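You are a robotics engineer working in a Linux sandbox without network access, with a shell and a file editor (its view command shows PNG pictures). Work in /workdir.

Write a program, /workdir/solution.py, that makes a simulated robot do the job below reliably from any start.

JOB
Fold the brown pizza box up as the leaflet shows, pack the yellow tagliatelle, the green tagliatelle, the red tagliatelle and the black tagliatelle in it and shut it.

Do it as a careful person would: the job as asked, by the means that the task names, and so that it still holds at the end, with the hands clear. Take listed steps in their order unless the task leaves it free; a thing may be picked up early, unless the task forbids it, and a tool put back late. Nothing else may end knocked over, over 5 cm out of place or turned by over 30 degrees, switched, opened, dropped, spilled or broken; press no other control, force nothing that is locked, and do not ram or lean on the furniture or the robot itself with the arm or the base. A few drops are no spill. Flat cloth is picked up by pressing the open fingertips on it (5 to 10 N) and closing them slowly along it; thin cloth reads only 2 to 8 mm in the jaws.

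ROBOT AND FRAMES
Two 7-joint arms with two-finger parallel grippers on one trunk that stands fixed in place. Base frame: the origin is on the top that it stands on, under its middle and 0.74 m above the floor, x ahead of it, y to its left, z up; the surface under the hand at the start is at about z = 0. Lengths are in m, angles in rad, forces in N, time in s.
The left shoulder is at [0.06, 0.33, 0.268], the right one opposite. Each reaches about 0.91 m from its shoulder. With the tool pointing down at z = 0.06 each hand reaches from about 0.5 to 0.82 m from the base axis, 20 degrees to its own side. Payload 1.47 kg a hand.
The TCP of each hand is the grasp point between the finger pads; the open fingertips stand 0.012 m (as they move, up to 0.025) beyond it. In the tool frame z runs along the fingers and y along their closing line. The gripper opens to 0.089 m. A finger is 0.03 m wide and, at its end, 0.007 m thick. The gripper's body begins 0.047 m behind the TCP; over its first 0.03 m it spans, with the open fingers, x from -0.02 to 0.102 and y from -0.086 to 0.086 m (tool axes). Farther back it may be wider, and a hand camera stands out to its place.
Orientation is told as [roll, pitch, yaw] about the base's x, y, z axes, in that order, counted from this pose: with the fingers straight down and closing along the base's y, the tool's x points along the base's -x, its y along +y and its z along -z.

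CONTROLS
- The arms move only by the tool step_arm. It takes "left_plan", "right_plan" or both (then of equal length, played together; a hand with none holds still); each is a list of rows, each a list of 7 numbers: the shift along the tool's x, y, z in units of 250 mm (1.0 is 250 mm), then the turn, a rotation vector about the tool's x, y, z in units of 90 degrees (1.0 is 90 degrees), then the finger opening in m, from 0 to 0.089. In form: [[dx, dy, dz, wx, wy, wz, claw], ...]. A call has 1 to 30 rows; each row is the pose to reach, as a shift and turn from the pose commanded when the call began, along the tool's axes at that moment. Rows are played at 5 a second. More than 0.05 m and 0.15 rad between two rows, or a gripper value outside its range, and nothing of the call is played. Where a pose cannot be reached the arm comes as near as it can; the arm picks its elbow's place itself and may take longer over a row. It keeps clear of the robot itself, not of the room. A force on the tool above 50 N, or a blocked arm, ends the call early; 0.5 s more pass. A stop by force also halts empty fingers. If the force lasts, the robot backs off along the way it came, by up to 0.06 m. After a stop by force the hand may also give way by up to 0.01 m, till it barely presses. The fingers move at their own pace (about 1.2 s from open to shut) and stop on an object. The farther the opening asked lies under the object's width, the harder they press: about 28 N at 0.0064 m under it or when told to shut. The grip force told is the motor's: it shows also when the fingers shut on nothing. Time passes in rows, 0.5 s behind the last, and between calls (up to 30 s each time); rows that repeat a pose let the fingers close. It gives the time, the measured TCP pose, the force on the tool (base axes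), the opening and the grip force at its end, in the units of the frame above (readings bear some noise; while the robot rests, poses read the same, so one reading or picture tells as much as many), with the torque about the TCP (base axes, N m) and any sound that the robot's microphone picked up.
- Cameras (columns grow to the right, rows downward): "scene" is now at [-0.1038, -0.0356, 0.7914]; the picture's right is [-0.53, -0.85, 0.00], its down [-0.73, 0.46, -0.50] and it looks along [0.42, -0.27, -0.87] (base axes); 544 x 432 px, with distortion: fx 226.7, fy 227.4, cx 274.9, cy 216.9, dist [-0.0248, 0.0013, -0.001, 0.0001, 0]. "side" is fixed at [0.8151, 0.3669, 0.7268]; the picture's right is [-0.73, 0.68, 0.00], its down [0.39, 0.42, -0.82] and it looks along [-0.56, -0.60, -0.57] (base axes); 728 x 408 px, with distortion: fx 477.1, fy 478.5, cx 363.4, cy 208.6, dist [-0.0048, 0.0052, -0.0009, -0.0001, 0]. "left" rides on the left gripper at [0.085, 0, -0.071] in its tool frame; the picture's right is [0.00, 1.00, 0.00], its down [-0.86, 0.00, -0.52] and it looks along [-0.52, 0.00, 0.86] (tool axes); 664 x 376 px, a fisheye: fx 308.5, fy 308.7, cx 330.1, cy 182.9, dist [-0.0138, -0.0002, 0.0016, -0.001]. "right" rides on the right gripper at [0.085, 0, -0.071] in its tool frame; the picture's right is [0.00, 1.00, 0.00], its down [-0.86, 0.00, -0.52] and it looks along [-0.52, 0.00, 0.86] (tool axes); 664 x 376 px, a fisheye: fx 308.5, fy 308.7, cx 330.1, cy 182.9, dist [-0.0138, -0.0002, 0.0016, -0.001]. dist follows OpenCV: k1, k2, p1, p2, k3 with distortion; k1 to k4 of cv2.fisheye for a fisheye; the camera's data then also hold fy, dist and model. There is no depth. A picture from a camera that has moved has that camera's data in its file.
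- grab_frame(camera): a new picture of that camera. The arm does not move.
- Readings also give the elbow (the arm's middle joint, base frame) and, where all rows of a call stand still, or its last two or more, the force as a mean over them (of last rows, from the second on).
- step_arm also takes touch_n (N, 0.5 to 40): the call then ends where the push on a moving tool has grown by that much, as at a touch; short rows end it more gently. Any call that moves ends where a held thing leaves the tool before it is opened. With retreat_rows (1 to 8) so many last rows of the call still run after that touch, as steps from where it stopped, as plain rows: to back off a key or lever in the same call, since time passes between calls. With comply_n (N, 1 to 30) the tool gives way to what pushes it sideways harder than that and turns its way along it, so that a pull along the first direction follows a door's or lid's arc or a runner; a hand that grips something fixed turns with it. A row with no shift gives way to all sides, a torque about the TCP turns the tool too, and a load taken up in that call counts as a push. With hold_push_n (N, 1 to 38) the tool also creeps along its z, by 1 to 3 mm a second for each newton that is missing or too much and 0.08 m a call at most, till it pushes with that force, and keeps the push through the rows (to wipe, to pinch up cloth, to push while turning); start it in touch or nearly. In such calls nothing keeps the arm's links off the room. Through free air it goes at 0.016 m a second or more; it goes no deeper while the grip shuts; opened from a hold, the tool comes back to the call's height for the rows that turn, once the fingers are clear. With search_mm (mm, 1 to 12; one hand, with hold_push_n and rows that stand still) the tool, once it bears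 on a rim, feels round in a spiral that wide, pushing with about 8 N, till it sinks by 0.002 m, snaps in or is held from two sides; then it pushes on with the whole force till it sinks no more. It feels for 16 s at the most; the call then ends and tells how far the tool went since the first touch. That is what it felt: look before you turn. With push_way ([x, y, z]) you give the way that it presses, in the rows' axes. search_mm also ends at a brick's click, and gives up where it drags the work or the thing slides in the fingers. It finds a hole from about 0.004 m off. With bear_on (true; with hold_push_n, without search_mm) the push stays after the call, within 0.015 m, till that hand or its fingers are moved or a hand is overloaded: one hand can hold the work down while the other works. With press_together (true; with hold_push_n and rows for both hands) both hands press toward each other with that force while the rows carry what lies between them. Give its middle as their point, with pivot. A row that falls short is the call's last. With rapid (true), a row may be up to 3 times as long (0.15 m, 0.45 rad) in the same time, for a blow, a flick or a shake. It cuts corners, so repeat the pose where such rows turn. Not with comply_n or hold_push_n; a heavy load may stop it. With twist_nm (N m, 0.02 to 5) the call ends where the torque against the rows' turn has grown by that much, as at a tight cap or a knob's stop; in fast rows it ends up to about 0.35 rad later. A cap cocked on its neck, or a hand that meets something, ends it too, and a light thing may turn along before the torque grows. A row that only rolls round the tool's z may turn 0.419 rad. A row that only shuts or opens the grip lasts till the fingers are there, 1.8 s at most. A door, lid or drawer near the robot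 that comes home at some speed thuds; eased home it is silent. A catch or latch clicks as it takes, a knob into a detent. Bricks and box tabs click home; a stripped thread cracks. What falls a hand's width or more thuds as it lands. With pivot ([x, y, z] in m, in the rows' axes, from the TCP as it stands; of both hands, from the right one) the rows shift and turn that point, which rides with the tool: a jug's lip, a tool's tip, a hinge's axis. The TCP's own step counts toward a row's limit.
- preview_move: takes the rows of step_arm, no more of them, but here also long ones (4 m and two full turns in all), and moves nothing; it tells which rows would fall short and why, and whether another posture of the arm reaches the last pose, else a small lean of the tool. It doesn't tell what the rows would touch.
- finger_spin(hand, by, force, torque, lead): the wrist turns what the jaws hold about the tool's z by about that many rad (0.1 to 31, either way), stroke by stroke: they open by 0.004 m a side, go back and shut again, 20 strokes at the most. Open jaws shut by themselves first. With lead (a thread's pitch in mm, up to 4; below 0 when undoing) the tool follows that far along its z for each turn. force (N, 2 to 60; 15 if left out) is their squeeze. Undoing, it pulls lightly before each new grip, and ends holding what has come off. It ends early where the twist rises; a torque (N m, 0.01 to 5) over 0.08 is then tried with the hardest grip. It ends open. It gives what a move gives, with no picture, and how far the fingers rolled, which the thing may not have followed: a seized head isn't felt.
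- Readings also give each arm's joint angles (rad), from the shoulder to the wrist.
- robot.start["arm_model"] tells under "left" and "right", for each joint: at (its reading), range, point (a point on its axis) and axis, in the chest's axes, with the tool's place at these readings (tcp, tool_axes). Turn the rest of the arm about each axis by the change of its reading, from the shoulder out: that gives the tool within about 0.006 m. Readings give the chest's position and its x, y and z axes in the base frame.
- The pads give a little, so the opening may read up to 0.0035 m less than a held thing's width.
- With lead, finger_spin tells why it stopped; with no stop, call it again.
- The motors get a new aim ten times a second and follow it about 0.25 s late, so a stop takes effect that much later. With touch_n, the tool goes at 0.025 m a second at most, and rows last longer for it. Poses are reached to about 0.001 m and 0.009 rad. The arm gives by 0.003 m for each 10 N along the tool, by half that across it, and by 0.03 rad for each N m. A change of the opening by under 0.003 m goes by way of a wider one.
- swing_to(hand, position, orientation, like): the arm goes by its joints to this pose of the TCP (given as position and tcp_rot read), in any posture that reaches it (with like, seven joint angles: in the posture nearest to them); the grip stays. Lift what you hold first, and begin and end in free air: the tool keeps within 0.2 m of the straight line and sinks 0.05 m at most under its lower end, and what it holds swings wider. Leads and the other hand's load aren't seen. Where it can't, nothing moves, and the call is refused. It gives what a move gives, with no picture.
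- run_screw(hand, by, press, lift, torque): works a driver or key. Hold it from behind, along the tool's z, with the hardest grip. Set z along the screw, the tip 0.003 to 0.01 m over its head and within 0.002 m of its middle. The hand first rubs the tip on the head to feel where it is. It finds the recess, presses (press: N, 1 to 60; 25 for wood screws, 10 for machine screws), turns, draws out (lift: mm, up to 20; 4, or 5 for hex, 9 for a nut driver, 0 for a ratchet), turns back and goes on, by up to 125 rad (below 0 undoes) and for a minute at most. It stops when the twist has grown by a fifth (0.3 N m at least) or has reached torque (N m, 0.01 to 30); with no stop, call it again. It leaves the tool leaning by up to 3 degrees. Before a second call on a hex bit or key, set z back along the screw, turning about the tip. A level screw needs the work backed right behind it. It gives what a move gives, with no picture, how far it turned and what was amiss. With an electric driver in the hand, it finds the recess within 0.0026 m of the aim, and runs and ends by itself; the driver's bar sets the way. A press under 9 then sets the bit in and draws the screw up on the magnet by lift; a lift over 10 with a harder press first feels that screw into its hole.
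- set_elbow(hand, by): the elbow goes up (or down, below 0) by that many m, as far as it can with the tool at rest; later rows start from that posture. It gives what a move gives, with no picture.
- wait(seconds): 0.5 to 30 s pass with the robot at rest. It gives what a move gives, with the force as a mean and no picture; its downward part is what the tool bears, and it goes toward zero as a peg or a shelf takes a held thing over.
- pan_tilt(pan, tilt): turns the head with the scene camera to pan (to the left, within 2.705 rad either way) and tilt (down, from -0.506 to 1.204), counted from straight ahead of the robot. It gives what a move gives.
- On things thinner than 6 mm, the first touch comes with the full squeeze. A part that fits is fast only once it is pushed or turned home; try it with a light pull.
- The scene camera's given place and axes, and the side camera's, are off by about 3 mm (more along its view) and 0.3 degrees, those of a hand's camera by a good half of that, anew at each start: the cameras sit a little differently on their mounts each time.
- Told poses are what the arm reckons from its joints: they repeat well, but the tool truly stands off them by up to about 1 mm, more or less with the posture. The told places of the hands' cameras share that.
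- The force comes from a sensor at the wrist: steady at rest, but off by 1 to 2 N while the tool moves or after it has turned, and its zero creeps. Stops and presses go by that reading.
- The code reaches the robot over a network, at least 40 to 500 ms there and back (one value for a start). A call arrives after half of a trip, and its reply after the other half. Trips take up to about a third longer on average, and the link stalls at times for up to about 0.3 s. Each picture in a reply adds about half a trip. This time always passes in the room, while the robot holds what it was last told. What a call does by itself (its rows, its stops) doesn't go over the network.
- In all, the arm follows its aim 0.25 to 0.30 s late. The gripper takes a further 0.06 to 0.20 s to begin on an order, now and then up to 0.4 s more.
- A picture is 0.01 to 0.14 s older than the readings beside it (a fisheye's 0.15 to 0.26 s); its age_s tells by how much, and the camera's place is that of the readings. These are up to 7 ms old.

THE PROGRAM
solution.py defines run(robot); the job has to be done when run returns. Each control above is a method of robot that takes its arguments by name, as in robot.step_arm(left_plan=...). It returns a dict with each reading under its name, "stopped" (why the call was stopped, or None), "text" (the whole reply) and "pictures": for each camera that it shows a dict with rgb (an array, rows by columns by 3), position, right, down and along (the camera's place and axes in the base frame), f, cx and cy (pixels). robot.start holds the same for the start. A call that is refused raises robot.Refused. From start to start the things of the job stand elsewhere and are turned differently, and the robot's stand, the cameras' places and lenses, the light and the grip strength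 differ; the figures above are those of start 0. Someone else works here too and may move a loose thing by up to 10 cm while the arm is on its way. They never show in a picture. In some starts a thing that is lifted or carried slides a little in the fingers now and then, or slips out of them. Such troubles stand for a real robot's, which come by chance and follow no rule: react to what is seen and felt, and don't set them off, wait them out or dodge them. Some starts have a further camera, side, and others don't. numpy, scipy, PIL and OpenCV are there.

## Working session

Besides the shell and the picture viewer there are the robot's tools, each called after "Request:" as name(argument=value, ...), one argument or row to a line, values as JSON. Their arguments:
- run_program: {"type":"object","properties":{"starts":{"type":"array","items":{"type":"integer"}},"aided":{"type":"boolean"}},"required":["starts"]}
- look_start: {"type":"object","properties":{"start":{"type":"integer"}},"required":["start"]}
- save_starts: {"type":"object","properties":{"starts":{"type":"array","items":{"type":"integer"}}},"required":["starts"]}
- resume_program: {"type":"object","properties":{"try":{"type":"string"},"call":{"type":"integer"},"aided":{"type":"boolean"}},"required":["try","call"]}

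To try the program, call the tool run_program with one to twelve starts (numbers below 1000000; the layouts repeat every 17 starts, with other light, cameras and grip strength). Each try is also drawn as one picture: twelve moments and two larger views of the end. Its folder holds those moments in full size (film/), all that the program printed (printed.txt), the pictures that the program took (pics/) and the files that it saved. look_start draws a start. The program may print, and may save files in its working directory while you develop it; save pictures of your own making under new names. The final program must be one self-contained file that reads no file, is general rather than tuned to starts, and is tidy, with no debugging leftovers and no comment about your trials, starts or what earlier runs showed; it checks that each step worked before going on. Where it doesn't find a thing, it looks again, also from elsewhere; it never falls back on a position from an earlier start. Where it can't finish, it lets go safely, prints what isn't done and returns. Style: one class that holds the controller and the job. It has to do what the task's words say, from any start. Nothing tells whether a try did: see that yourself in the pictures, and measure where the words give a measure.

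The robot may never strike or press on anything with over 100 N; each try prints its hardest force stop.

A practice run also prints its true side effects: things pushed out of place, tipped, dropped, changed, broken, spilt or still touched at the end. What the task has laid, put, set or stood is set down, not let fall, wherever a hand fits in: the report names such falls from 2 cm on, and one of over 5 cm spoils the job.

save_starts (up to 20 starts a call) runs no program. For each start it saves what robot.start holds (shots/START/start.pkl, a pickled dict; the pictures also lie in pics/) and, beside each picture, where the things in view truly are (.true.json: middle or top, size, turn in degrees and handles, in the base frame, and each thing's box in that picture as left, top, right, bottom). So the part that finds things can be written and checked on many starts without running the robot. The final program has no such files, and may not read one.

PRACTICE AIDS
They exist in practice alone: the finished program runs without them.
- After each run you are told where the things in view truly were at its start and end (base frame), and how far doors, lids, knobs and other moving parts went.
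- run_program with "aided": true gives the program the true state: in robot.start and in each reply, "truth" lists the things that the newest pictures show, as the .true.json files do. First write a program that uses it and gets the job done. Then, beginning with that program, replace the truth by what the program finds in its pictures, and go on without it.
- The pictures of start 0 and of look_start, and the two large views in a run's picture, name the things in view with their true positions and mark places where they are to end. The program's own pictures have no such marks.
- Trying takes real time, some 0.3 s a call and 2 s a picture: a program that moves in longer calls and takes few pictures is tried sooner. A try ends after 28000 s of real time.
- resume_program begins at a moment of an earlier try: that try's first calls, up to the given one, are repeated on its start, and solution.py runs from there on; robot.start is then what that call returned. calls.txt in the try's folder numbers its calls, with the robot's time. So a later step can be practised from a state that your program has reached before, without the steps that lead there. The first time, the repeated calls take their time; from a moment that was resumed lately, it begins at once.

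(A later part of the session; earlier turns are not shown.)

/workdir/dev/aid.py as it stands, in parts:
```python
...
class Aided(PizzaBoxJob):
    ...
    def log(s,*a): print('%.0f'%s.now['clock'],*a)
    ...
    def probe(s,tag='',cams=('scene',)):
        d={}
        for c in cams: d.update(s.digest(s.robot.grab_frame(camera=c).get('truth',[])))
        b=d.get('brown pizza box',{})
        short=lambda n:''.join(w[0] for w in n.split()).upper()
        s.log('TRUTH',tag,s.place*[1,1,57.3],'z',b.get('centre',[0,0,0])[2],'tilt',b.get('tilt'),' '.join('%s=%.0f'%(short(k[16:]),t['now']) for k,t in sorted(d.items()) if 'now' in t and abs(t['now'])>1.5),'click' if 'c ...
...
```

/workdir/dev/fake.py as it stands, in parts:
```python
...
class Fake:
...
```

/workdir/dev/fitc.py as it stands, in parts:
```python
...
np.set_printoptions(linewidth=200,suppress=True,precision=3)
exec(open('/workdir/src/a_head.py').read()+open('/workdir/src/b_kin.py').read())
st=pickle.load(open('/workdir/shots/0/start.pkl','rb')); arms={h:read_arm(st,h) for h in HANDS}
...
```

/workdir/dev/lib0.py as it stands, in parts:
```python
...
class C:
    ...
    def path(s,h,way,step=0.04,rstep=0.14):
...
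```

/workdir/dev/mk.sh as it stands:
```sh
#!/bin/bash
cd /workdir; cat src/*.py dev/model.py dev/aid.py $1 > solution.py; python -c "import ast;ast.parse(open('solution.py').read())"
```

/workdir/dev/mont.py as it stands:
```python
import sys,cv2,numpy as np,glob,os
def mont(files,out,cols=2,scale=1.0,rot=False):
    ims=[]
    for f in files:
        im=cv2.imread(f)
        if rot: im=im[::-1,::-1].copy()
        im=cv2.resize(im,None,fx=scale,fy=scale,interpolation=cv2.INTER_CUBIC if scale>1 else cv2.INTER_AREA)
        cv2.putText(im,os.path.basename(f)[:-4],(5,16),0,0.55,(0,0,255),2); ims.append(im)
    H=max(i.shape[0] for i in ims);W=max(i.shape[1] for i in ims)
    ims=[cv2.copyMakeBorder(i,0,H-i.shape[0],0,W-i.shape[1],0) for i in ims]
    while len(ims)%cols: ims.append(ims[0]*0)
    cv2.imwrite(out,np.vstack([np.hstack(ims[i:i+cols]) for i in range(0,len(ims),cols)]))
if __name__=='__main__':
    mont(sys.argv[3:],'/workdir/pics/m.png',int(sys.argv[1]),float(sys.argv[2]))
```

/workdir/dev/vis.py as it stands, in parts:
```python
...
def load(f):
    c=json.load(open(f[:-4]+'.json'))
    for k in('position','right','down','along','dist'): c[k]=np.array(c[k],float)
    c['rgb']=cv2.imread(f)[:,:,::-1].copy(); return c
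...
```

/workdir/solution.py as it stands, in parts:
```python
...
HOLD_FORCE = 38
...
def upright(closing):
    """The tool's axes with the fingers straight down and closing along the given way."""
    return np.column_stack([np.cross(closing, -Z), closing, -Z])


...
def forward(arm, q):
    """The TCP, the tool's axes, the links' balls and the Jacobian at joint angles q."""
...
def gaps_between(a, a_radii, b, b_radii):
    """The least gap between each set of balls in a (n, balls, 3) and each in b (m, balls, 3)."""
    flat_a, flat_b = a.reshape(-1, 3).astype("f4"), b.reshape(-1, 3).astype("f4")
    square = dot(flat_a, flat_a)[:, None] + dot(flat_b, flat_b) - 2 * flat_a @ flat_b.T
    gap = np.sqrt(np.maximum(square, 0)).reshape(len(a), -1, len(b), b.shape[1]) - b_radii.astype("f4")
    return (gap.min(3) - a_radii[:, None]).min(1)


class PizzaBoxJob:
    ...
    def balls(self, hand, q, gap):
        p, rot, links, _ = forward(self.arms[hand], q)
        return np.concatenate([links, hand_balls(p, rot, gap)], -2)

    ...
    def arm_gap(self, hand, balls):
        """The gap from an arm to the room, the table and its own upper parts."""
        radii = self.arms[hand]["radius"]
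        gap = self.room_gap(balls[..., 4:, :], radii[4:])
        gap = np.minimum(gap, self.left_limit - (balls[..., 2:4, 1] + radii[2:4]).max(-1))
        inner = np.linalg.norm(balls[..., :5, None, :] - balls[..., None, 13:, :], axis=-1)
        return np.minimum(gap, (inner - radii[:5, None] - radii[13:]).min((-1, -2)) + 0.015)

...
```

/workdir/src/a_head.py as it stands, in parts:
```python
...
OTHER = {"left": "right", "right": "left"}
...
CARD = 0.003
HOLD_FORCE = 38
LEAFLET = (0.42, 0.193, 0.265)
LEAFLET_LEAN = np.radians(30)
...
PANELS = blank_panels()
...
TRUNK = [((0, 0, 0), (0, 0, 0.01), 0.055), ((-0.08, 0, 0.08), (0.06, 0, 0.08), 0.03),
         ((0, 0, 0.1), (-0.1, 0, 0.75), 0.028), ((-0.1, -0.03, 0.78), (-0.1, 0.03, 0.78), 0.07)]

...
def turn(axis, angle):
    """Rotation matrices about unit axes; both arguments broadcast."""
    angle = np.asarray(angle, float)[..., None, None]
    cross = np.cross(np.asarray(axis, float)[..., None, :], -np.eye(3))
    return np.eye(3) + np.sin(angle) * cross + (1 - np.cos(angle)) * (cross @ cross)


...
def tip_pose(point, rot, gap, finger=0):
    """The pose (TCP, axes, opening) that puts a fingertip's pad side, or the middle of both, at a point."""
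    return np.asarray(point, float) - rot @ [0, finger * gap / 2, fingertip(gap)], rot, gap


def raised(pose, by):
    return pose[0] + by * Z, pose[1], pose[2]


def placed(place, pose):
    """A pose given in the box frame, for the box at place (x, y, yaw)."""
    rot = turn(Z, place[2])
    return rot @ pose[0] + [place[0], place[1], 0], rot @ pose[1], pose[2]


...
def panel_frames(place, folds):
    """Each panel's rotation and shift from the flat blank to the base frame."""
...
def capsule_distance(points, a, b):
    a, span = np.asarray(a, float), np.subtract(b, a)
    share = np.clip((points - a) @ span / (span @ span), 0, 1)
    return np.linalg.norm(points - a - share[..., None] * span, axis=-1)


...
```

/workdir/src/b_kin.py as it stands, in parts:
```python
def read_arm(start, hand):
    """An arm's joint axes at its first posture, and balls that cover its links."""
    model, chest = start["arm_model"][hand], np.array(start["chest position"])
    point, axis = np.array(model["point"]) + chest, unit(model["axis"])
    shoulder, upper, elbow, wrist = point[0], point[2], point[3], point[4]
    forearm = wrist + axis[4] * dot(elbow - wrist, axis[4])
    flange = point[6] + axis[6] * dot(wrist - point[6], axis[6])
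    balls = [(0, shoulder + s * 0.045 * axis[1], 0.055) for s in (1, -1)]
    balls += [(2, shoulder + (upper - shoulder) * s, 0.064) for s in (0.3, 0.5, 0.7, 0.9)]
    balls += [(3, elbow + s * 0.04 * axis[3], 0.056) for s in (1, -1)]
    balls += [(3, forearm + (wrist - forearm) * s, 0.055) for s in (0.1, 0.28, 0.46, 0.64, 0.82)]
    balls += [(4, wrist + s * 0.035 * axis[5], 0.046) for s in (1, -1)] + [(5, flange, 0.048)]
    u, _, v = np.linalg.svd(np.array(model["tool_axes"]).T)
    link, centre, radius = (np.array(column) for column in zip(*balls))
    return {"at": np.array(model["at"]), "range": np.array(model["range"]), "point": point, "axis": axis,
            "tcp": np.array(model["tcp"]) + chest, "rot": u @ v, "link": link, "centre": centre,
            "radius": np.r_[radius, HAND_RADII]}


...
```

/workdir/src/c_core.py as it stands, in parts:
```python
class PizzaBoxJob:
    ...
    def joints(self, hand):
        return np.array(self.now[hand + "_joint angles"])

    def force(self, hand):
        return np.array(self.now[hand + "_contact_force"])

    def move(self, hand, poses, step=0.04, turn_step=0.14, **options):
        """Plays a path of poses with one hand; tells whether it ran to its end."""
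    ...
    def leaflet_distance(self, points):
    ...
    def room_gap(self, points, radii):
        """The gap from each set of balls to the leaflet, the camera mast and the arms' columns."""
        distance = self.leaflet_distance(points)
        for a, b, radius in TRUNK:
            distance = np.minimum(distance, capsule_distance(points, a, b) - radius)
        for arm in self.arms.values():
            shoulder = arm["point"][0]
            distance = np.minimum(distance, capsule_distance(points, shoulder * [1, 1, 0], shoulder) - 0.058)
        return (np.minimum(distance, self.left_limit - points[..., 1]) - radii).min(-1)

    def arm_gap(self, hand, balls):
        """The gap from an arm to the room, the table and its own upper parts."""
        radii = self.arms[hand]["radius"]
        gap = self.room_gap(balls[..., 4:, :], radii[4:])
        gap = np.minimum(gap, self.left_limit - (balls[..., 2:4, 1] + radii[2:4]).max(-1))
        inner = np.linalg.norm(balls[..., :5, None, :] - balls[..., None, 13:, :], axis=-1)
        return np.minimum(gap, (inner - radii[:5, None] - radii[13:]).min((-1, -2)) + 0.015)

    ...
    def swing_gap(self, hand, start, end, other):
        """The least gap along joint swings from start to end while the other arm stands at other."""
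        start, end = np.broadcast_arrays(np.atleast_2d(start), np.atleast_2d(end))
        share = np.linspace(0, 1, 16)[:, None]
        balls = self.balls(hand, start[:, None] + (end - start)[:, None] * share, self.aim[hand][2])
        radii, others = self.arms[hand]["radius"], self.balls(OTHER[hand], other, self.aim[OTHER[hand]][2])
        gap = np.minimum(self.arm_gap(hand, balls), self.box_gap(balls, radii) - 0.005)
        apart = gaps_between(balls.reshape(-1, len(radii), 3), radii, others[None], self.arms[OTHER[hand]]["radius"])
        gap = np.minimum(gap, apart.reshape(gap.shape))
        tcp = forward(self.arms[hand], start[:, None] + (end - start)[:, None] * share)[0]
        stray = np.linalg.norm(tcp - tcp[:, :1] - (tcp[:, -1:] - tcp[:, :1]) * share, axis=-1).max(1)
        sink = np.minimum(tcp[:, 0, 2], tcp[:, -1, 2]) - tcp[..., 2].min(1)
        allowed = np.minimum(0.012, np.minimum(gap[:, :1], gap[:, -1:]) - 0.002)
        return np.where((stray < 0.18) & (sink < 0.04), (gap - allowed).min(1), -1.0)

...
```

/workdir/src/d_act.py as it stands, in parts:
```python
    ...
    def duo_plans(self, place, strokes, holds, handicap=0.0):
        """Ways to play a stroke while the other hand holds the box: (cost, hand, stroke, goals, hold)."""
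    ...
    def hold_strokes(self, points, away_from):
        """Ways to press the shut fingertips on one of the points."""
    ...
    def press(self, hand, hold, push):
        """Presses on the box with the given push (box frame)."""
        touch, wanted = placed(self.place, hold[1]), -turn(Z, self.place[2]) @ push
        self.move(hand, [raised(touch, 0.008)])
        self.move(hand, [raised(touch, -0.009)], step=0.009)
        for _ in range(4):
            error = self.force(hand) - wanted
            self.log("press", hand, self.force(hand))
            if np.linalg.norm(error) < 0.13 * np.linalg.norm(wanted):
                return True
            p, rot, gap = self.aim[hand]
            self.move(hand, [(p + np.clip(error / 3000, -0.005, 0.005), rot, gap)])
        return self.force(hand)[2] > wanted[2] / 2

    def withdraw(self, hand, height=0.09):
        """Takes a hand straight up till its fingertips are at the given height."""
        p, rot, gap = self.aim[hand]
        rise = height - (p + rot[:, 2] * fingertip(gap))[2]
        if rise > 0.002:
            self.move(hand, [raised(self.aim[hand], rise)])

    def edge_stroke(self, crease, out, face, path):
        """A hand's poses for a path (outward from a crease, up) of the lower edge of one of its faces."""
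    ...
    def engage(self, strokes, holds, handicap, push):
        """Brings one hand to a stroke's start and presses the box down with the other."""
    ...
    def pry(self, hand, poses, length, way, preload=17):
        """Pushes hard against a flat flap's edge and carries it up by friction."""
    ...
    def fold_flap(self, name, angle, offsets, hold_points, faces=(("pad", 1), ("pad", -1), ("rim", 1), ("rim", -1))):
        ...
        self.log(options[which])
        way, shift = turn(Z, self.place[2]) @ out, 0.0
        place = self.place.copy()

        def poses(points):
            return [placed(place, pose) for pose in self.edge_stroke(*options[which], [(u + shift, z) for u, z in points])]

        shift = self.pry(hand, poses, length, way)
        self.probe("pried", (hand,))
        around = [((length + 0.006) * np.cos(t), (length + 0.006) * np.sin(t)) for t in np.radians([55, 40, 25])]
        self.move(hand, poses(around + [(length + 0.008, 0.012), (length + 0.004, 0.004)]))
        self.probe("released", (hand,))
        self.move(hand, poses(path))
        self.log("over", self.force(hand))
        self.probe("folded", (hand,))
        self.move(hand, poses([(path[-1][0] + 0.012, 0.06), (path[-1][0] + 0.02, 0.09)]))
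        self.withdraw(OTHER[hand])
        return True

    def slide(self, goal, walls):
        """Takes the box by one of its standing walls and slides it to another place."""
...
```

```bash
cd /workdir; python - <<'E'
s=open('src/c_core.py').read()
s=s.replace("capsule_distance(points, shoulder * [1, 1, 0], shoulder) - 0.058)","capsule_distance(points, shoulder * [1, 1, 0], shoulder) - 0.07)")
s=s.replace(".min((-1, -2)) + 0.015)",".min((-1, -2)) - 0.012)")
open('src/c_core.py','w').write(s)
s=open('src/b_kin.py').read()
s=s.replace('''    return {"at": np.array(model["at"]), "range": np.array(model["range"]),''','''    limits = np.array(model["range"])
    limits[3, 1] = min(limits[3, 1], ELBOW_LIMIT)
    return {"at": np.array(model["at"]), "range": limits,''')
open('src/b_kin.py','w').write(s)
s=open('src/a_head.py').read()
s=s.replace("HOLD_FORCE = 38","HOLD_FORCE = 38\nELBOW_LIMIT = 2.95")
s=s.replace("((0, 0, 0.1), (-0.1, 0, 0.75), 0.028)","((0, 0, 0.1), (-0.1, 0, 0.75), 0.028)")
open('src/a_head.py','w').write(s)
s=open('src/d_act.py').read()
s=s.replace("self.move(hand, [raised(touch, -0.009)], step=0.009)","self.move(hand, [raised(touch, push[2] / 7000)], step=0.007)")
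s=s.replace('''        self.probe("pried", (hand,))\n''','').replace('''        self.probe("released", (hand,))\n''','')
s+='''
    def ear_stroke(self, name, yaw, angle):
        """A shut hand's sweep that turns an ear inward about its upright crease."""
        side, crease, out, _ = PANELS[name]
        rot, shift = panel_frames((0, 0, 0), self.folds)[side]
        up, inward = rot @ PANELS[side][2], rot @ Z
        foot = rot @ (PANELS[side][1] + crease * Y) + shift + 0.016 * up
        tool = turn(up, yaw) @ np.column_stack([np.cross(out, -up), out, -up])
        poses = []
        for t, clear in [(0, 0.008)] + [(t, 0) for t in np.radians(np.linspace(10, angle, 9))]:
            along, normal = out * np.cos(t) + inward * np.sin(t), inward * np.cos(t) - out * np.sin(t)
            corner = tool[:, :2] @ (np.tanh(6 * normal @ tool[:, :2]) * [0.015, 0.011])
            poses.append(tip_pose(foot + 0.038 * along - (CARD / 2 + clear) * normal - corner, tool, 0.0))
        last = poses[-1][0] - 0.012 * normal
        return [(poses[0][0] + 0.07 * up, tool, 0.0), *poses, (last + 0.012 * up, tool, 0.0), (last + 0.07 * up, tool, 0.0)]

    def fold_ear(self, name, angle):
        strokes = [self.ear_stroke(name, yaw, angle) for yaw in np.arange(8) * np.pi / 4]
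        crease = PANELS[name][1]
        points = [(x, y) for x in (-0.055, 0, 0.055) for y in (-0.06, 0, 0.06) if np.hypot(x - crease[0], y - crease[1]) > 0.15]
        holds = self.hold_strokes(points, crease)
        hand, which = self.engage(strokes, holds, 0.0, -15 * Z)
        if hand is None:
            return False
        stroke = [placed(self.place, pose) for pose in strokes[which]]
        self.move(hand, stroke[1:-2], step=0.025)
        self.log("ear", self.force(hand))
        self.probe("ear", (hand,))
        self.move(hand, stroke[-2:])
        self.withdraw(OTHER[hand])
        return True
'''
open('src/d_act.py','w').write(s)
E
cat > dev/x1.py <<'E'
def run(robot):
    j=Aided(robot,(0.51,-0.165,-94)); 
    if j.place is None or j.now['clock']>0: j.probe('begin',('scene','left'))
    j.folds['right side']=70
    j.slide((0.27,-0.02,0.0),[((0.0916,y),X) for y in(-0.05,0,0.05)]); j.probe('slid',('scene','left','right'))
    grid=[(x,y) for x in(0.05,0.02) for y in(-0.06,-0.03,0,0.03,0.06)]
    j.fold_flap('left side',148,(-0.06,-0.03,0,0.03,0.06),grid); j.probe('ls')
    for n,a in (('right front ear',150),('left front ear',160),('left back ear',155),('right back ear',165)):
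        j.folds.setdefault('left side',70)
        j.fold_ear(n,a); j.probe(n)
E
dev/mk.sh dev/x1.py; time python dev/fake.py 2 | grep -E "plan|slide"; tail -4 runs/018_start2/calls.txt
```

```text
0 slide 0.51 left 1
12 plan 3.06 left 19 [ 0.057 -0.063  0.03 ]
41 plan 1.15 right 4 [0.    0.06  0.027]
56 plan 0.86 left 4 [0.061 0.003 0.03 ]
70 plan 1.5 right 6 [ 0.061 -0.003  0.03 ]
86 plan 0.61 left 1 [-0.055  0.     0.027]
21 36.0 s grab_frame
22 37.3 s step_arm
23 38.7 s step_arm
24 38.9 s grab_frame
real	0m6.507s
user	0m7.466s
sys	0m1.345s
```

Request:
resume_program(
  try="018_start2",
  call=23,
  aided=true,
)

```text
start 2: the program ran to its end; ended at 156 s after 86 calls; force stops 0; side effects: none; picture: runs/020_start2/film.png
truly, at the start (base frame, m): brown pizza box middle [0.11, -0.165, 0.002], turned 2.0 degrees; yellow tagliatelle middle [0.391, -0.491, 0.014], turned 91.0 degrees; brown pizza box inside top [0.11, -0.163, 0.003], turned 2.0 degrees; green tagliatelle middle [0.557, -0.528, 0.014], turned 1.0 degrees; red tagliatelle middle [0.14, -0.466, 0.026], turned 175.0 degrees; black tagliatelle middle [0.147, -0.554, 0.026], turned -145.0 degrees; leaflet middle [0.51, -0.165, 0.133], turned -94.0 degrees; brown pizza box right back ear middle [0.224, -0.038, 0.002], turned to 0.0 degrees (shut 90.0, open 0.0); brown pizza box right side middle [0.228, -0.161, 0.002], turned to 0.0 degrees (shut 90.0, open 0.0); pasta board middle [0.093, -0.514, 0.006], turned -85.0 degrees; brown pizza box right lid wing middle [0.21, 0.083, 0.002], turned to 0.0 degrees (shut 90.0, open 0.0); brown pizza box right front ear middle [0.232, -0.283, 0.002], turned to -0.0 degrees (shut 90.0, open 0.0); brown pizza box back wall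 middle [0.106, -0.041, 0.002], turned to -0.0 degrees (shut 90.0, open 0.0); crumb tray middle [0.37, -0.62, 0.01], turned -3.0 degrees; brown pizza box lid middle [0.102, 0.077, 0.002], turned to 0.0 degrees (shut 90.0, open 0.0)
truly, at the end (base frame, m): brown pizza box middle [0.262, -0.018, 0.002], turned 0.0 degrees; yellow tagliatelle middle [0.391, -0.491, 0.014], turned 91.0 degrees; brown pizza box inside top [0.262, -0.017, 0.003], turned 0.0 degrees; green tagliatelle middle [0.557, -0.528, 0.014], turned 1.0 degrees; red tagliatelle middle [0.14, -0.466, 0.026], turned 175.0 degrees; black tagliatelle middle [0.147, -0.554, 0.026], turned -145.0 degrees; brown pizza box right back ear middle [0.342, 0.078, 0.039], turned to 83.6 degrees (shut 90.0, open 0.0); brown pizza box left side middle [0.159, -0.019, 0.025], turned to 63.2 degrees (shut 90.0, open 0.0); brown pizza box right side middle [0.368, -0.018, 0.024], turned to 59.1 degrees (shut 90.0, open 0.0); brown pizza box left back ear middle [0.184, 0.081, 0.038], turned to 77.1 degrees (shut 90.0, open 0.0); brown pizza box left front ear middle [0.159, -0.142, 0.025], turned to -0.2 degrees (shut 90.0, open 0.0); brown pizza box back wall middle [0.262, 0.105, 0.002], turned to 0.0 degrees (shut 90.0, open 0.0); brown pizza box front wall middle [0.263, -0.142, 0.002], turned to 0.0 degrees (shut 90.0, open 0.0); brown pizza box right front ear middle [0.344, -0.119, 0.039], turned to 73.7 degrees (shut 90.0, open 0.0); brown pizza box wall top middle [0.263, -0.172, 0.002], turned to 0.0 degrees (shut 90.0, open 0.0); brown pizza box inner wall middle [0.263, -0.201, 0.002], turned to 0.0 degrees (shut 90.0, open 0.0)
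truly, parts that move: brown pizza box right back ear turns from 90 (shut) to 0 (open) degrees: 0 at the start, -4.1 to 161 on the way, 83.6 at the end; brown pizza box right side turns from 90 (shut) to 0 (open) degrees: 0 at the start, 0 to 137 on the way, 59.1 at the end; brown pizza box right lid wing turns from 90 (shut) to 0 (open) degrees: 0 at the start, 0 to 0 on the way, 0 at the end; brown pizza box right front ear turns from 90 (shut) to 0 (open) degrees: -0 at the start, -4.1 to 143.7 on the way, 73.7 at the end; brown pizza box back wall turns from 90 (shut) to 0 (open) degrees: -0 at the start, -0 to 0.3 on the way, 0 at the end; brown pizza box lid turns from 90 (shut) to 0 (open) degrees: 0 at the start, 0 to 0 on the way, -0 at the end; brown pizza box front wall turns from 90 (shut) to 0 (open) degrees: -0 at the start, -0 to 0.1 on the way, 0 at the end; brown pizza box wall top turns from 90 (shut) to 0 (open) degrees: -0 at the start, -0 to -0 on the way, 0 at the end
ray([-0.092, -0.03 ,  0.   ]), array([-1., -0., -0.]), ('pad', -1))
78 floor -0.0001 [-0.8 -1.4  4.2]
80 edge -0.004 [-6.9 -2.1  5.9] [-2.322  0.482  0.6  ]
81 edge -0.0076 [-14.5  -2.9   7.7] [-5.634  0.501  0.5  ]
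83 arc -0.002 [-13.5  -5.6   9.5] [ 4.5  0.7 32.2]
87 over [-5.7 -2.   9.9]
87 TRUTH folded [ 0.268 -0.021  0.306] z 0.001 tilt 0 LBE=-10 LFE=-10 LS=140 RS=70  (85s)
90 TRUTH ls [ 0.263 -0.019  0.308] z 0.002 tilt 0 LS=71 RS=70  (91s)
90 plan 0.83 right 4 [0.    0.06  0.027]
94 refused it found no way there; nothing moved
94 plan 0.99 right 4 [0.    0.06  0.027]
94 refused it found no way there; nothing moved
94 plan 1.1 right 4 [0.    0.06  0.027]
94 refused it found no way there; nothing moved
94 plan 1.11 left 4 [-0.055  0.     0.027]
105 press right [-1.  -1.5  5.6]
106 press right [-1.6 -4.  12.9]
106 press right [-2.5 -2.9 14.7]
108 press right [-0.9 -1.6 13.8]
112 ear [-0.9 -0.9 -0.1]
112 TRUTH ear [ 0.263 -0.018  0.306] z 0.002 tilt 0 LS=71 RFE=144 RS=68  (125s)
115 TRUTH right front ear [ 0.263 -0.019  0.308] z 0.002 tilt 0 LS=71 RFE=74 RS=63  (131s)
115 plan 0.76 left 4 [0.06  0.065 0.028]
115 refused it found no way there; nothing moved
115 plan 0.94 left 2 [0.06  0.065 0.028]
115 refused it found no way there; nothing moved
115 plan 1.07 left 5 [0.06  0.065 0.028]
115 refused it found no way there; nothing moved
115 plan 1.21 left 7 [0.06  0.065 0.028]
115 refused it found no way there; nothing moved
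115 TRUTH left front ear [ 0.263 -0.019  0.308] z 0.002 tilt 0 LS=71 RFE=74 RS=63  (141s)
115 plan 1.43 right 6 [ 0.061 -0.003  0.03 ]
115 refused it found no way there; nothing moved
115 plan 1.65 right 5 [0.062 0.059 0.03 ]
115 refused it found no way there; nothing moved
115 plan 2.28 right 6 [ 0.061 -0.003  0.03 ]
129 press left [-1.4  1.3  4.5]
130 press left [-2.8  2.8 11.5]
130 press left [-1.5  1.1 12.3]
132 press left [-2.1  1.8 14.9]
136 ear [1.  0.5 0.5]
136 TRUTH ear [ 0.263 -0.019  0.207] z 0.002 tilt 0 LBE=150 LS=66 RFE=74 RS=63  (167s)
139 TRUTH left back ear [ 0.262 -0.018  0.206] z 0.002 tilt 0 LBE=77 LS=63 RFE=74 RS=63  (172s)
139 plan 0.41 left 1 [-0.055  0.     0.027]
146 press right [-0.4 -2.3  7.3]
147 press right [-2.  -3.  13.2]
148 press right [-0.2 -2.  12.3]
149 press right [-0.6 -2.9 15. ]
153 ear [-0.9  0.2  0.1]
153 TRUTH ear [ 0.263 -0.018  0.119] z 0.002 tilt 0 LBE=77 LS=63 RBE=161 RFE=74 RS=62  (196s)
156 TRUTH right back ear [ 0.262 -0.018  0.306] z 0.002 tilt 0 LBE=77 LS=63 RBE=84 RFE=74 RS=59  (203s)
```

```bash
cd /workdir; cat > dev/x2.py <<'E'
def run(robot):
    import json
    j=Aided(robot,(0.51,-0.165,-94)); j.place=np.array([0.263,-0.019,0.005]); j.folds={'right side':63,'left side':71,'right front ear':74}
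    rng=np.random.default_rng(3); out=[]
    sw=j.swing
    def swing(hand,q):
        e=dict(hand=hand,a=j.joints(hand).tolist(),b=q.tolist(),other=j.joints(OTHER[hand]).tolist(),t=j.now['clock']); out.append(e)
        try: r=sw(hand,q)
        except robot.Refused as x: e['ok']=0; e['why']=str(x); raise
        e['ok']=1; e['got']=j.joints(hand).tolist(); e['t']=j.now['clock']-e['t']; return r
    j.swing=swing; j.log=lambda *a:None
    j.press=lambda *a:None
    for n in ('left front ear','left back ear','right back ear','right front ear','left front ear','right back ear','left back ear','right front ear'):
        strokes=[j.ear_stroke(n,yaw,150) for yaw in np.arange(8)*np.pi/4]; crease=PANELS[n][1]
        points=[(x,y) for x in(-0.055,0,0.055) for y in(-0.06,0,0.06) if np.hypot(x-crease[0],y-crease[1])>0.15]
        j.engage(strokes,j.hold_strokes(points,crease),0.0,-15*Z)
    json.dump(out,open('sw.json','w')); print([e['ok'] for e in out])
E
dev/mk.sh dev/x2.py; grep -n " 11[45]\." runs/020_start2/calls.txt
```

```text
70:70 114.8 s step_arm
71:71 115.0 s grab_frame
```

Request:
resume_program(
  try="020_start2",
  call=70,
  aided=true,
)

```text
start 2: the program ran to its end; ended at 160 s after 27 calls; force stops 0; side effects: none; picture: runs/021_start2/film.png
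truly, at the start (base frame, m): brown pizza box middle [0.11, -0.165, 0.002], turned 2.0 degrees; yellow tagliatelle middle [0.391, -0.491, 0.014], turned 91.0 degrees; brown pizza box inside top [0.11, -0.163, 0.003], turned 2.0 degrees; green tagliatelle middle [0.557, -0.528, 0.014], turned 1.0 degrees; red tagliatelle middle [0.14, -0.466, 0.026], turned 175.0 degrees; black tagliatelle middle [0.147, -0.554, 0.026], turned -145.0 degrees; leaflet middle [0.51, -0.165, 0.133], turned -94.0 degrees; brown pizza box right back ear middle [0.224, -0.038, 0.002], turned to 0.0 degrees (shut 90.0, open 0.0); brown pizza box right side middle [0.228, -0.161, 0.002], turned to 0.0 degrees (shut 90.0, open 0.0); pasta board middle [0.093, -0.514, 0.006], turned -85.0 degrees; brown pizza box right lid wing middle [0.21, 0.083, 0.002], turned to 0.0 degrees (shut 90.0, open 0.0); brown pizza box right front ear middle [0.232, -0.283, 0.002], turned to -0.0 degrees (shut 90.0, open 0.0); brown pizza box back wall middle [0.106, -0.041, 0.002], turned to -0.0 degrees (shut 90.0, open 0.0); crumb tray middle [0.37, -0.62, 0.01], turned -3.0 degrees; brown pizza box lid middle [0.102, 0.077, 0.002], turned to 0.0 degrees (shut 90.0, open 0.0)
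truly, at the end (base frame, m): brown pizza box middle [0.262, -0.019, 0.002], turned 0.0 degrees; yellow tagliatelle middle [0.391, -0.491, 0.014], turned 91.0 degrees; brown pizza box inside top [0.262, -0.018, 0.003], turned 0.0 degrees; green tagliatelle middle [0.557, -0.528, 0.014], turned 1.0 degrees; red tagliatelle middle [0.14, -0.466, 0.026], turned 175.0 degrees; black tagliatelle middle [0.147, -0.554, 0.026], turned -145.0 degrees; brown pizza box left side middle [0.162, -0.02, 0.027], turned to 71.4 degrees (shut 90.0, open 0.0); leaflet middle [0.533, -0.173, 0.133], turned -95.0 degrees; brown pizza box right front ear middle [0.341, -0.12, 0.038], turned to 74.9 degrees (shut 90.0, open 0.0); brown pizza box left back ear middle [0.162, 0.103, 0.027], turned to -0.0 degrees (shut 90.0, open 0.0); brown pizza box left front ear middle [0.163, -0.142, 0.027], turned to 0.0 degrees (shut 90.0, open 0.0); brown pizza box right side middle [0.366, -0.019, 0.025], turned to 62.9 degrees (shut 90.0, open 0.0); brown pizza box back wall middle [0.262, 0.104, 0.002], turned to -0.0 degrees (shut 90.0, open 0.0); brown pizza box front wall middle [0.263, -0.143, 0.002], turned to 0.1 degrees (shut 90.0, open 0.0); brown pizza box wall top middle [0.263, -0.172, 0.002], turned to 0.0 degrees (shut 90.0, open 0.0); brown pizza box inner wall middle [0.263, -0.202, 0.002], turned to 0.0 degrees (shut 90.0, open 0.0)
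truly, parts that move: brown pizza box right back ear turns from 90 (shut) to 0 (open) degrees: 0 at the start, -0.7 to 0 on the way, -0.7 at the end; brown pizza box right side turns from 90 (shut) to 0 (open) degrees: 0 at the start, 0 to 89.7 on the way, 62.9 at the end; brown pizza box right lid wing turns from 90 (shut) to 0 (open) degrees: 0 at the start, 0 to 0 on the way, 0 at the end; brown pizza box right front ear turns from 90 (shut) to 0 (open) degrees: -0 at the start, -0.7 to 145 on the way, 74.9 at the end; brown pizza box back wall turns from 90 (shut) to 0 (open) degrees: -0 at the start, -0 to 0.3 on the way, -0 at the end; brown pizza box lid turns from 90 (shut) to 0 (open) degrees: 0 at the start, 0 to 0 on the way, -0 at the end; brown pizza box left side turns from 90 (shut) to 0 (open) degrees: 0.1 at the start, 0.1 to 140 on the way, 71.4 at the end; brown pizza box left back ear turns from 90 (shut) to 0 (open) degrees: 0.1 at the start, -10.1 to 0.1 on the way, -0 at the end
[0, 0, 0, 0, 0, 0, 0, 1, 1, 1, 1, 1, 0, 0, 0, 0, 1, 1, 1, 0, 0, 1, 1, 1, 1, 1, 1]
```

```bash
cd /workdir; cat > dev/t3.py <<'E'
import sys,re; sys.path.insert(0,'dev')
from fake import *
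ns={}; exec(open('solution.py').read(),ns); globals().update({k:v for k,v in ns.items() if k[:2]!='__'})
f=Fake(2,ns); j=Aided(f); np.set_printoptions(precision=2)
for e in json.load(open(sys.argv[1])):
    h=e['hand']; a,b,o=(np.array(e[k]) for k in('a','b','other')); s=np.linspace(0,1,40)[:,None]; q=a+(b-a)*s
    tcp,R,_,_=forward(j.arms[h],q); B=j.balls(h,q,0.0); r=j.arms[h]['radius']
    stray=np.linalg.norm(tcp-tcp[0]-(tcp[-1]-tcp[0])*s,axis=1).max(); sink=min(tcp[0,2],tcp[-1,2])-tcp[:,2].min()
    oth=gaps_between(B,r,j.balls(OTHER[h],o,0.0)[None],r)[:,0]
    print(e['ok'],h[0],'stray %.0f sink %.0f arm %.0f oth %.0f z %.0f %.0f'%(stray*1e3,sink*1e3,j.arm_gap(h,B).min()*1e3,oth.min()*1e3,tcp[0,2]*1e3,tcp[-1,2]*1e3),'dq',b-a,'b',b if not e['ok'] else '','err %.2f'%np.abs(b-e['got']).max() if e['ok'] else '')
E
python dev/t3.py $(ls -dt runs/* | head -1)/sw.json
```

```text
0 l stray 54 sink 0 arm 71 oth -72 z 121 156 dq [-0.3  -0.74  0.57  0.62  0.23 -0.25  0.01] b [ 0.15 -0.26  1.05  2.4   0.29  0.9  -2.25] 
0 l stray 113 sink 0 arm 45 oth -72 z 121 156 dq [-0.64 -1.08  0.84  0.59  0.62 -0.09 -0.29] b [-0.19 -0.6   1.32  2.36  0.68  1.06 -2.55] 
0 l stray 10 sink 3 arm 58 oth -74 z 121 156 dq [ 1.28 -0.63 -0.98  0.63 -0.16 -0.28  0.31] b [ 1.74 -0.15 -0.5   2.4  -0.09  0.87 -1.95] 
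0 l stray 54 sink 0 arm 71 oth -72 z 121 156 dq [-0.3  -0.74  0.57  0.62  0.23 -0.25  0.01] b [ 0.15 -0.26  1.05  2.4   0.29  0.9  -2.25] 
0 r stray 16 sink 0 arm 31 oth -87 z 114 148 dq [-1.18  0.23  0.63 -0.36 -0.05  0.12  0.91] b [-0.26 -0.03  0.84  2.31  0.03  0.85 -0.15] 
0 l stray 3 sink 0 arm 71 oth -16 z 121 115 dq [ 0.19 -0.22 -0.23  0.26 -0.01 -0.02  0.01] b [ 0.64  0.26  0.25  2.03  0.06  1.13 -2.25] 
0 r stray 16 sink 0 arm 31 oth -87 z 114 148 dq [-1.18  0.23  0.63 -0.36 -0.05  0.12  0.91] b [-0.26 -0.03  0.84  2.31  0.03  0.85 -0.15] 
1 l stray 15 sink 0 arm 8 oth 41 z 121 87 dq [-0.29 -0.09 -0.19  0.19  0.04  0.08  0.31] b  err 0.05
1 r stray 0 sink 0 arm 71 oth 130 z 114 112 dq [-0.17  0.01  0.18 -0.01  0.06 -0.    0.02] b  err 0.00
1 l stray 25 sink 0 arm 26 oth 128 z 87 243 dq [-0.61 -0.67  0.47  0.26  0.08 -0.09  0.61] b  err 0.05
1 l stray 76 sink 0 arm -6 oth 83 z 242 89 dq [ 0.87  1.23 -0.17 -1.11 -0.23  0.31 -0.91] b  err 0.02
1 r stray 1 sink 0 arm 71 oth 84 z 113 112 dq [ 0.2   0.02 -0.2   0.   -0.08 -0.01  0.  ] b  err 0.02
0 r stray 14 sink 0 arm 71 oth -36 z 112 113 dq [-0.19  0.57  0.01 -0.72 -0.07  0.46 -0.29] b [ 0.74  0.33  0.21  1.93 -0.    1.17 -1.35] 
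0 r stray 14 sink 0 arm 71 oth -36 z 112 113 dq [-0.19  0.57  0.01 -0.72 -0.07  0.46 -0.29] b [ 0.74  0.33  0.21  1.93 -0.    1.17 -1.35] 
0 l stray 41 sink 0 arm -6 oth -70 z 87 156 dq [ 1.24 -1.11 -1.01  1.29 -0.03 -0.58  0.29] b [ 1.74 -0.15 -0.5   2.4  -0.09  0.87 -1.95] 
0 l stray 119 sink 0 arm -6 oth -68 z 87 156 dq [-0.35 -1.22  0.54  1.28  0.35 -0.55 -0.01] b [ 0.15 -0.26  1.05  2.4   0.29  0.9  -2.25] 
1 l stray 80 sink 0 arm -6 oth 85 z 87 243 dq [-0.91 -1.24  0.2   1.1   0.26 -0.3   0.89] b  err 0.05
1 l stray 22 sink 0 arm 26 oth 129 z 243 87 dq [ 0.52  0.66 -0.38 -0.25 -0.08  0.09 -0.62] b  err 0.00
1 r stray 0 sink 0 arm 71 oth 129 z 112 112 dq [-0.19 -0.01  0.19 -0.    0.07  0.01  0.01] b  err 0.01
0 l stray 15 sink 4 arm 17 oth -16 z 87 115 dq [-0.28  0.11  0.81  0.06 -0.43 -0.05 -0.  ] b [-0.12  0.5   1.1   2.02 -0.33  1.18 -1.95] 
0 l stray 9 sink 0 arm 18 oth -16 z 87 115 dq [ 0.48 -0.13 -0.04  0.07 -0.04 -0.1  -0.3 ] b [ 0.64  0.26  0.25  2.03  0.06  1.13 -2.25] 
1 r stray 16 sink 0 arm 71 oth 68 z 112 275 dq [-0.69 -0.05  0.67 -0.61  0.13  0.54  0.31] b  err 0.01
1 r stray 76 sink 0 arm 29 oth 57 z 275 97 dq [ 0.19  1.26  0.52  0.18 -1.57  0.19  2.4 ] b  err 0.07
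1 l stray 7 sink 0 arm 24 oth 72 z 87 115 dq [-0.59 -0.13  0.92  0.29 -0.18 -0.18 -0.  ] b  err 0.01
1 l stray 59 sink 0 arm -6 oth 72 z 115 89 dq [ 0.93  0.71 -0.71 -1.14  0.03  0.4  -0.29] b  err 0.01
1 r stray 121 sink 0 arm 25 oth 65 z 96 155 dq [-0.36 -1.96 -0.39  0.33  2.21 -0.03 -0.88] b  err 0.00
1 r stray 66 sink 0 arm 33 oth 85 z 155 112 dq [ 1.08  0.83 -0.99  0.09 -0.9  -0.64  0.3 ] b  err 0.00
```

```bash
cd /workdir; cat >> dev/t3.py <<'E'
print('----')
for e in json.load(open(sys.argv[1])):
    if e['ok']:
        h=e['hand']; a,b=np.array(e['a']),np.array(e['b']); q=a+(b-a)*np.linspace(0,1,40)[:,None]; B=j.balls(h,q,0.0); r=j.arms[h]['radius']
        d=j.leaflet_distance(B)-r; i=np.unravel_index(d.argmin(),d.shape); print(h,i[0],i[1],'%.0f'%(d.min()*1e3),B[i], (j.arm_gap(h,B)*1e3)[[0,10,20,30,39]])
print(j.leaflet)
E
python dev/t3.py runs/021_start2/sw.json | sed -n '/----/,$p'; python dev/mont.py 3 0.8 runs/021_start2/film/0[3-8]*.png
```

```text
----
left 32 23 8 [0.47 0.06 0.16] [71.12 60.56 31.65 10.39 26.32]
right 39 16 222 [ 0.21 -0.02  0.1 ] [71.1 71.1 71.1 71.1 71.1]
left 0 23 26 [0.48 0.1  0.15] [25.51 56.77 71.12 71.12 71.12]
left 39 24 -6 [ 0.48 -0.15  0.2 ] [71.12 71.12 41.86 13.93 -6.33]
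right 0 16 221 [ 0.21 -0.02  0.1 ] [71.1 71.1 71.1 71.1 71.1]
left 0 24 -6 [ 0.48 -0.15  0.19] [-6.23 17.46 46.59 71.12 71.12]
left 39 23 26 [0.48 0.1  0.15] [71.12 71.12 71.12 53.98 26.32]
right 0 16 222 [ 0.21 -0.02  0.1 ] [71.1 71.1 71.1 71.1 71.1]
right 0 16 221 [ 0.21 -0.02  0.1 ] [71.1 71.1 71.1 71.1 71.1]
right 39 7 240 [ 0.3  -0.21  0.4 ] [71.1  71.1  71.1  57.94 28.99]
left 3 23 24 [0.47 0.09 0.16] [25.8  30.27 57.17 71.12 67.89]
left 39 24 -6 [ 0.48 -0.15  0.2 ] [69.06 71.12 59.53 18.84 -6.33]
right 39 27 229 [ 0.26 -0.05  0.23] [28.04 25.71 36.57 47.39 32.49]
right 39 27 180 [ 0.3  -0.02  0.19] [32.6 71.1 71.1 71.1 71.1]
[ 0.51 -0.17 -1.64]
```

View /workdir/pics/m.png

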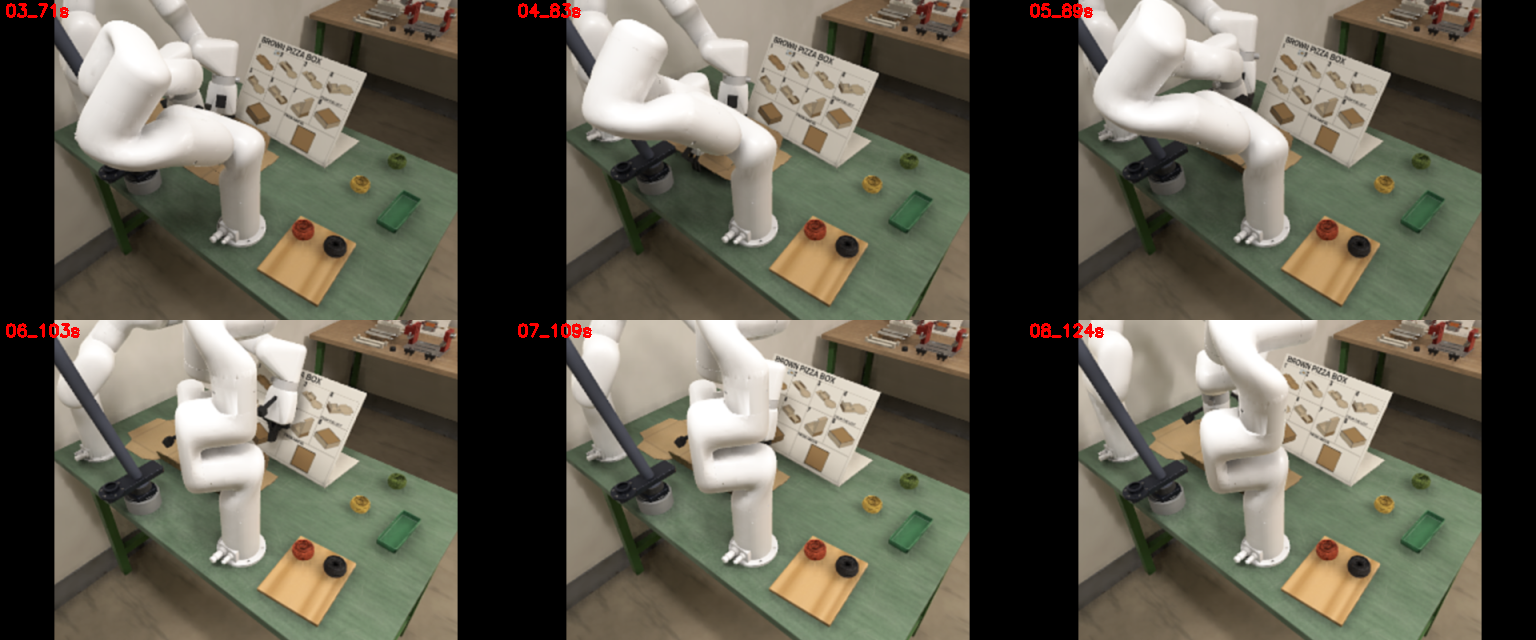

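```bash
cd /workdir; python - <<'E'
s=open('src/c_core.py').read()
s=s.replace("        allowed = np.minimum(0.012, np.minimum(gap[:, :1], gap[:, -1:]) - 0.002)\n",
"""        allowed = np.minimum(gap[:, :1] - 0.002 + 0.1 * share.T, np.maximum(gap[:, -1:] - 0.002, -0.001) + 0.1 * (1 - share.T))
        allowed = np.minimum(allowed, 0.012)
""")
open('src/c_core.py','w').write(s)
s=open('src/d_act.py').read()
s=s.replace('''        touch, wanted = placed(self.place, hold[1]), -turn(Z, self.place[2]) @ push
''','''        touch, wanted = placed(self.place, hold[1]), -turn(Z, self.place[2]) @ push
        self.touch = touch
''')
s=s.replace('''    def withdraw(self''','''    def let_go(self, hand):
        self.move(hand, [raised(self.touch, -0.004), raised(self.touch, 0.002), raised(self.touch, 0.085)])

    def withdraw(self''')
s=s.replace("self.withdraw(OTHER[hand])","self.let_go(OTHER[hand])")
s+='''
    def roll_stroke(self, sign, path):
        """A hand's poses for a path of its inner fingertip: outward from the front crease, up, lean, opening."""
        poses = []
        for u, z, lean, gap in path:
            rot = turn(X, np.radians(lean)) @ upright(sign * Y)
            poses.append(tip_pose([0, -0.0965 - u / 1000, z / 1000], rot, gap / 1000, sign))
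        return poses

    def roll_front(self, stop=None):
        crease, length = np.array([0, -0.1534, 0]), 0.0526
        curl = [(122, 25, 0, 0), (118, 4, 0, 0), (106, 16, 5, 0), (95, 42, 12, 0), (77, 63, 22, 0), (46, 79, 38, 25),
                (21, 80, 50, 62), (7, 68, 50, 62), (6, 67, 50, 48), (5, 66, 50, 42)]
        rise = [(5 * np.cos(t) - 66 * np.sin(t), 5 * np.sin(t) + 66 * np.cos(t), 50 - np.degrees(t), 42) for t in np.radians([12, 24, 34])]
        tuck = [(-38, 52, 10, 41), (-36, 40, 5, 39), (-30, 28, 0, 32), (-22, 22, 0, 24), (-14, 20, 0, 16), (-8, 20, 0, 9), (-3.3, 20, 0, 0)]
        leave = [(-20, 20, 0, 34), (-20, 90, 0, 34)]
        strokes = [self.edge_stroke(crease, -Y, ("pad", -sign), [(length + 0.008, 0.09), (length + 0.008, 0)])
                   + self.roll_stroke(sign, [curl[4], curl[6], rise[1], tuck[-1], leave[-1]]) for sign in (1, -1)]
        holds = self.hold_strokes([(x, 0.072) for x in (-0.02, 0, 0.02)], crease)
        hand, which = self.engage(strokes, holds, 0.0, -7 * Y - HOLD_FORCE * Z)
        if hand is None:
            return False
        sign, place = (1, -1)[which], self.place.copy()

        def poses(points):
            return [placed(place, pose) for pose in self.edge_stroke(crease, -Y, ("pad", -sign), points)]

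        def play(path, tag):
            self.move(hand, [placed(place, pose) for pose in self.roll_stroke(sign, path)], step=0.015, turn_step=0.1)
            self.log(tag, self.force(hand), self.now[hand + "_opening"])
            self.probe(tag, (hand,))

        self.pry(hand, poses, length, turn(Z, place[2]) @ -Y)
        self.move(hand, poses([((length + 0.008) * np.cos(t), (length + 0.008) * np.sin(t)) for t in np.radians([55, 40])] + [(length + 0.02, 0.04)]))
        self.move(hand, [placed(place, pose) for pose in self.roll_stroke(sign, [(130, 75, 0, 89), (130, 75, 0, 0)])])
        play(curl[:2], "under")
        play(curl[2:6], "up")
        play(curl[6:8], "curl")
        play(curl[8:], "catch")
        play(rise, "rise")
        play(tuck[:3], "tuck")
        play(tuck[3:], "home")
        play(leave, "left")
        self.let_go(OTHER[hand])
        return True
'''
open('src/d_act.py','w').write(s)
E
cat > dev/t4.py <<'E'
import sys,re; sys.path.insert(0,'dev')
from fake import *
ns={}; exec(open('solution.py').read(),ns); globals().update({k:v for k,v in ns.items() if k[:2]!='__'})
f=Fake(2,ns); j=Aided(f); j.folds={'right side':62,'left side':62,'right front ear':75,'left front ear':75,'right back ear':80,'left back ear':80}
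class Stop(Exception): pass
def engage(strokes,holds,handicap,push):
    for yaw in (-40,-20,0,20):
        print('yaw',yaw)
        for y in (-0.05,0.02,0.09,0.16):
            print(y,[('%.1f%s'%(p[0][0],p[0][1][0]) if (p:=j.duo_plans((x,y,np.radians(yaw)),strokes,holds)) else '  - ') for x in (0.16,0.2,0.24,0.28,0.32)])
    raise Stop
j.engage=engage
try: j.roll_front()
except Stop: pass
E
dev/mk.sh dev/x1.py; time python dev/t4.py
```

```text
yaw -40
-0.05 ['  - ', '  - ', '  - ', '  - ', '  - ']
0.02 ['  - ', '  - ', '  - ', '  - ', '  - ']
0.09 ['  - ', '  - ', '  - ', '2.4l', '3.7l']
0.16 ['  - ', '  - ', '  - ', '5.6l', '2.3r']
yaw -20
-0.05 ['  - ', '  - ', '  - ', '  - ', '  - ']
0.02 ['  - ', '  - ', '  - ', '  - ', '  - ']
0.09 ['  - ', '  - ', '  - ', '  - ', '  - ']
0.16 ['  - ', '  - ', '  - ', '  - ', '  - ']
yaw 0
-0.05 ['  - ', '  - ', '4.3r', '2.9r', '2.4r']
0.02 ['  - ', '  - ', '  - ', '3.4r', '2.1r']
0.09 ['  - ', '  - ', '  - ', '3.2r', '2.7r']
0.16 ['  - ', '4.1r', '  - ', '2.9r', '2.2r']
yaw 20
-0.05 ['6.1r', '2.6r', '2.4r', '1.8r', '  - ']
0.02 ['6.2r', '3.6r', '2.6r', '2.3r', '3.0r']
0.09 ['  - ', '3.5r', '2.8r', '2.9r', '3.4r']
0.16 ['  - ', '4.4r', '3.1r', '2.7r', '3.2r']
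real	0m7.368s
user	0m11.265s
sys	0m0.863s
```

```bash
cd /workdir; sed -i 's/\[(130, 75, 0, 89), (130, 75, 0, 0)\]/[(70, 65, 0, 89), (100, 65, 0, 0), (122, 65, 0, 0)]/' src/d_act.py; cat > dev/x1.py <<'E'
def run(robot):
    j=Aided(robot,(0.533,-0.173,-95)); j.place=np.array([0.262,-0.018,0.005])
    j.folds={'right side':59,'left side':63,'right front ear':74,'right back ear':84,'left back ear':77}
    j.fold_ear('left front ear',160); j.probe('lfe')
    j.folds.setdefault('left front ear',80)
    j.slide((0.285,-0.02,0.17),[((s*0.0916,y),s*X) for y in(-0.02,0.02) for s in(1,-1)]); j.probe('slid',('scene','left','right'))
    j.roll_front(); j.probe('end',('scene','right'))
E
dev/mk.sh dev/x1.py; python dev/fake.py 2 | grep -E "plan|slide"; tail -3 runs/020_start2/calls.txt
```

```text
0 plan 1.68 left 2 [0.061 0.003 0.028]
21 slide 0.51 right 5
29 plan 2.1 right 1 [0.02  0.072 0.027]
96 154.6 s step_arm
97 156.0 s step_arm
98 156.2 s grab_frame
```

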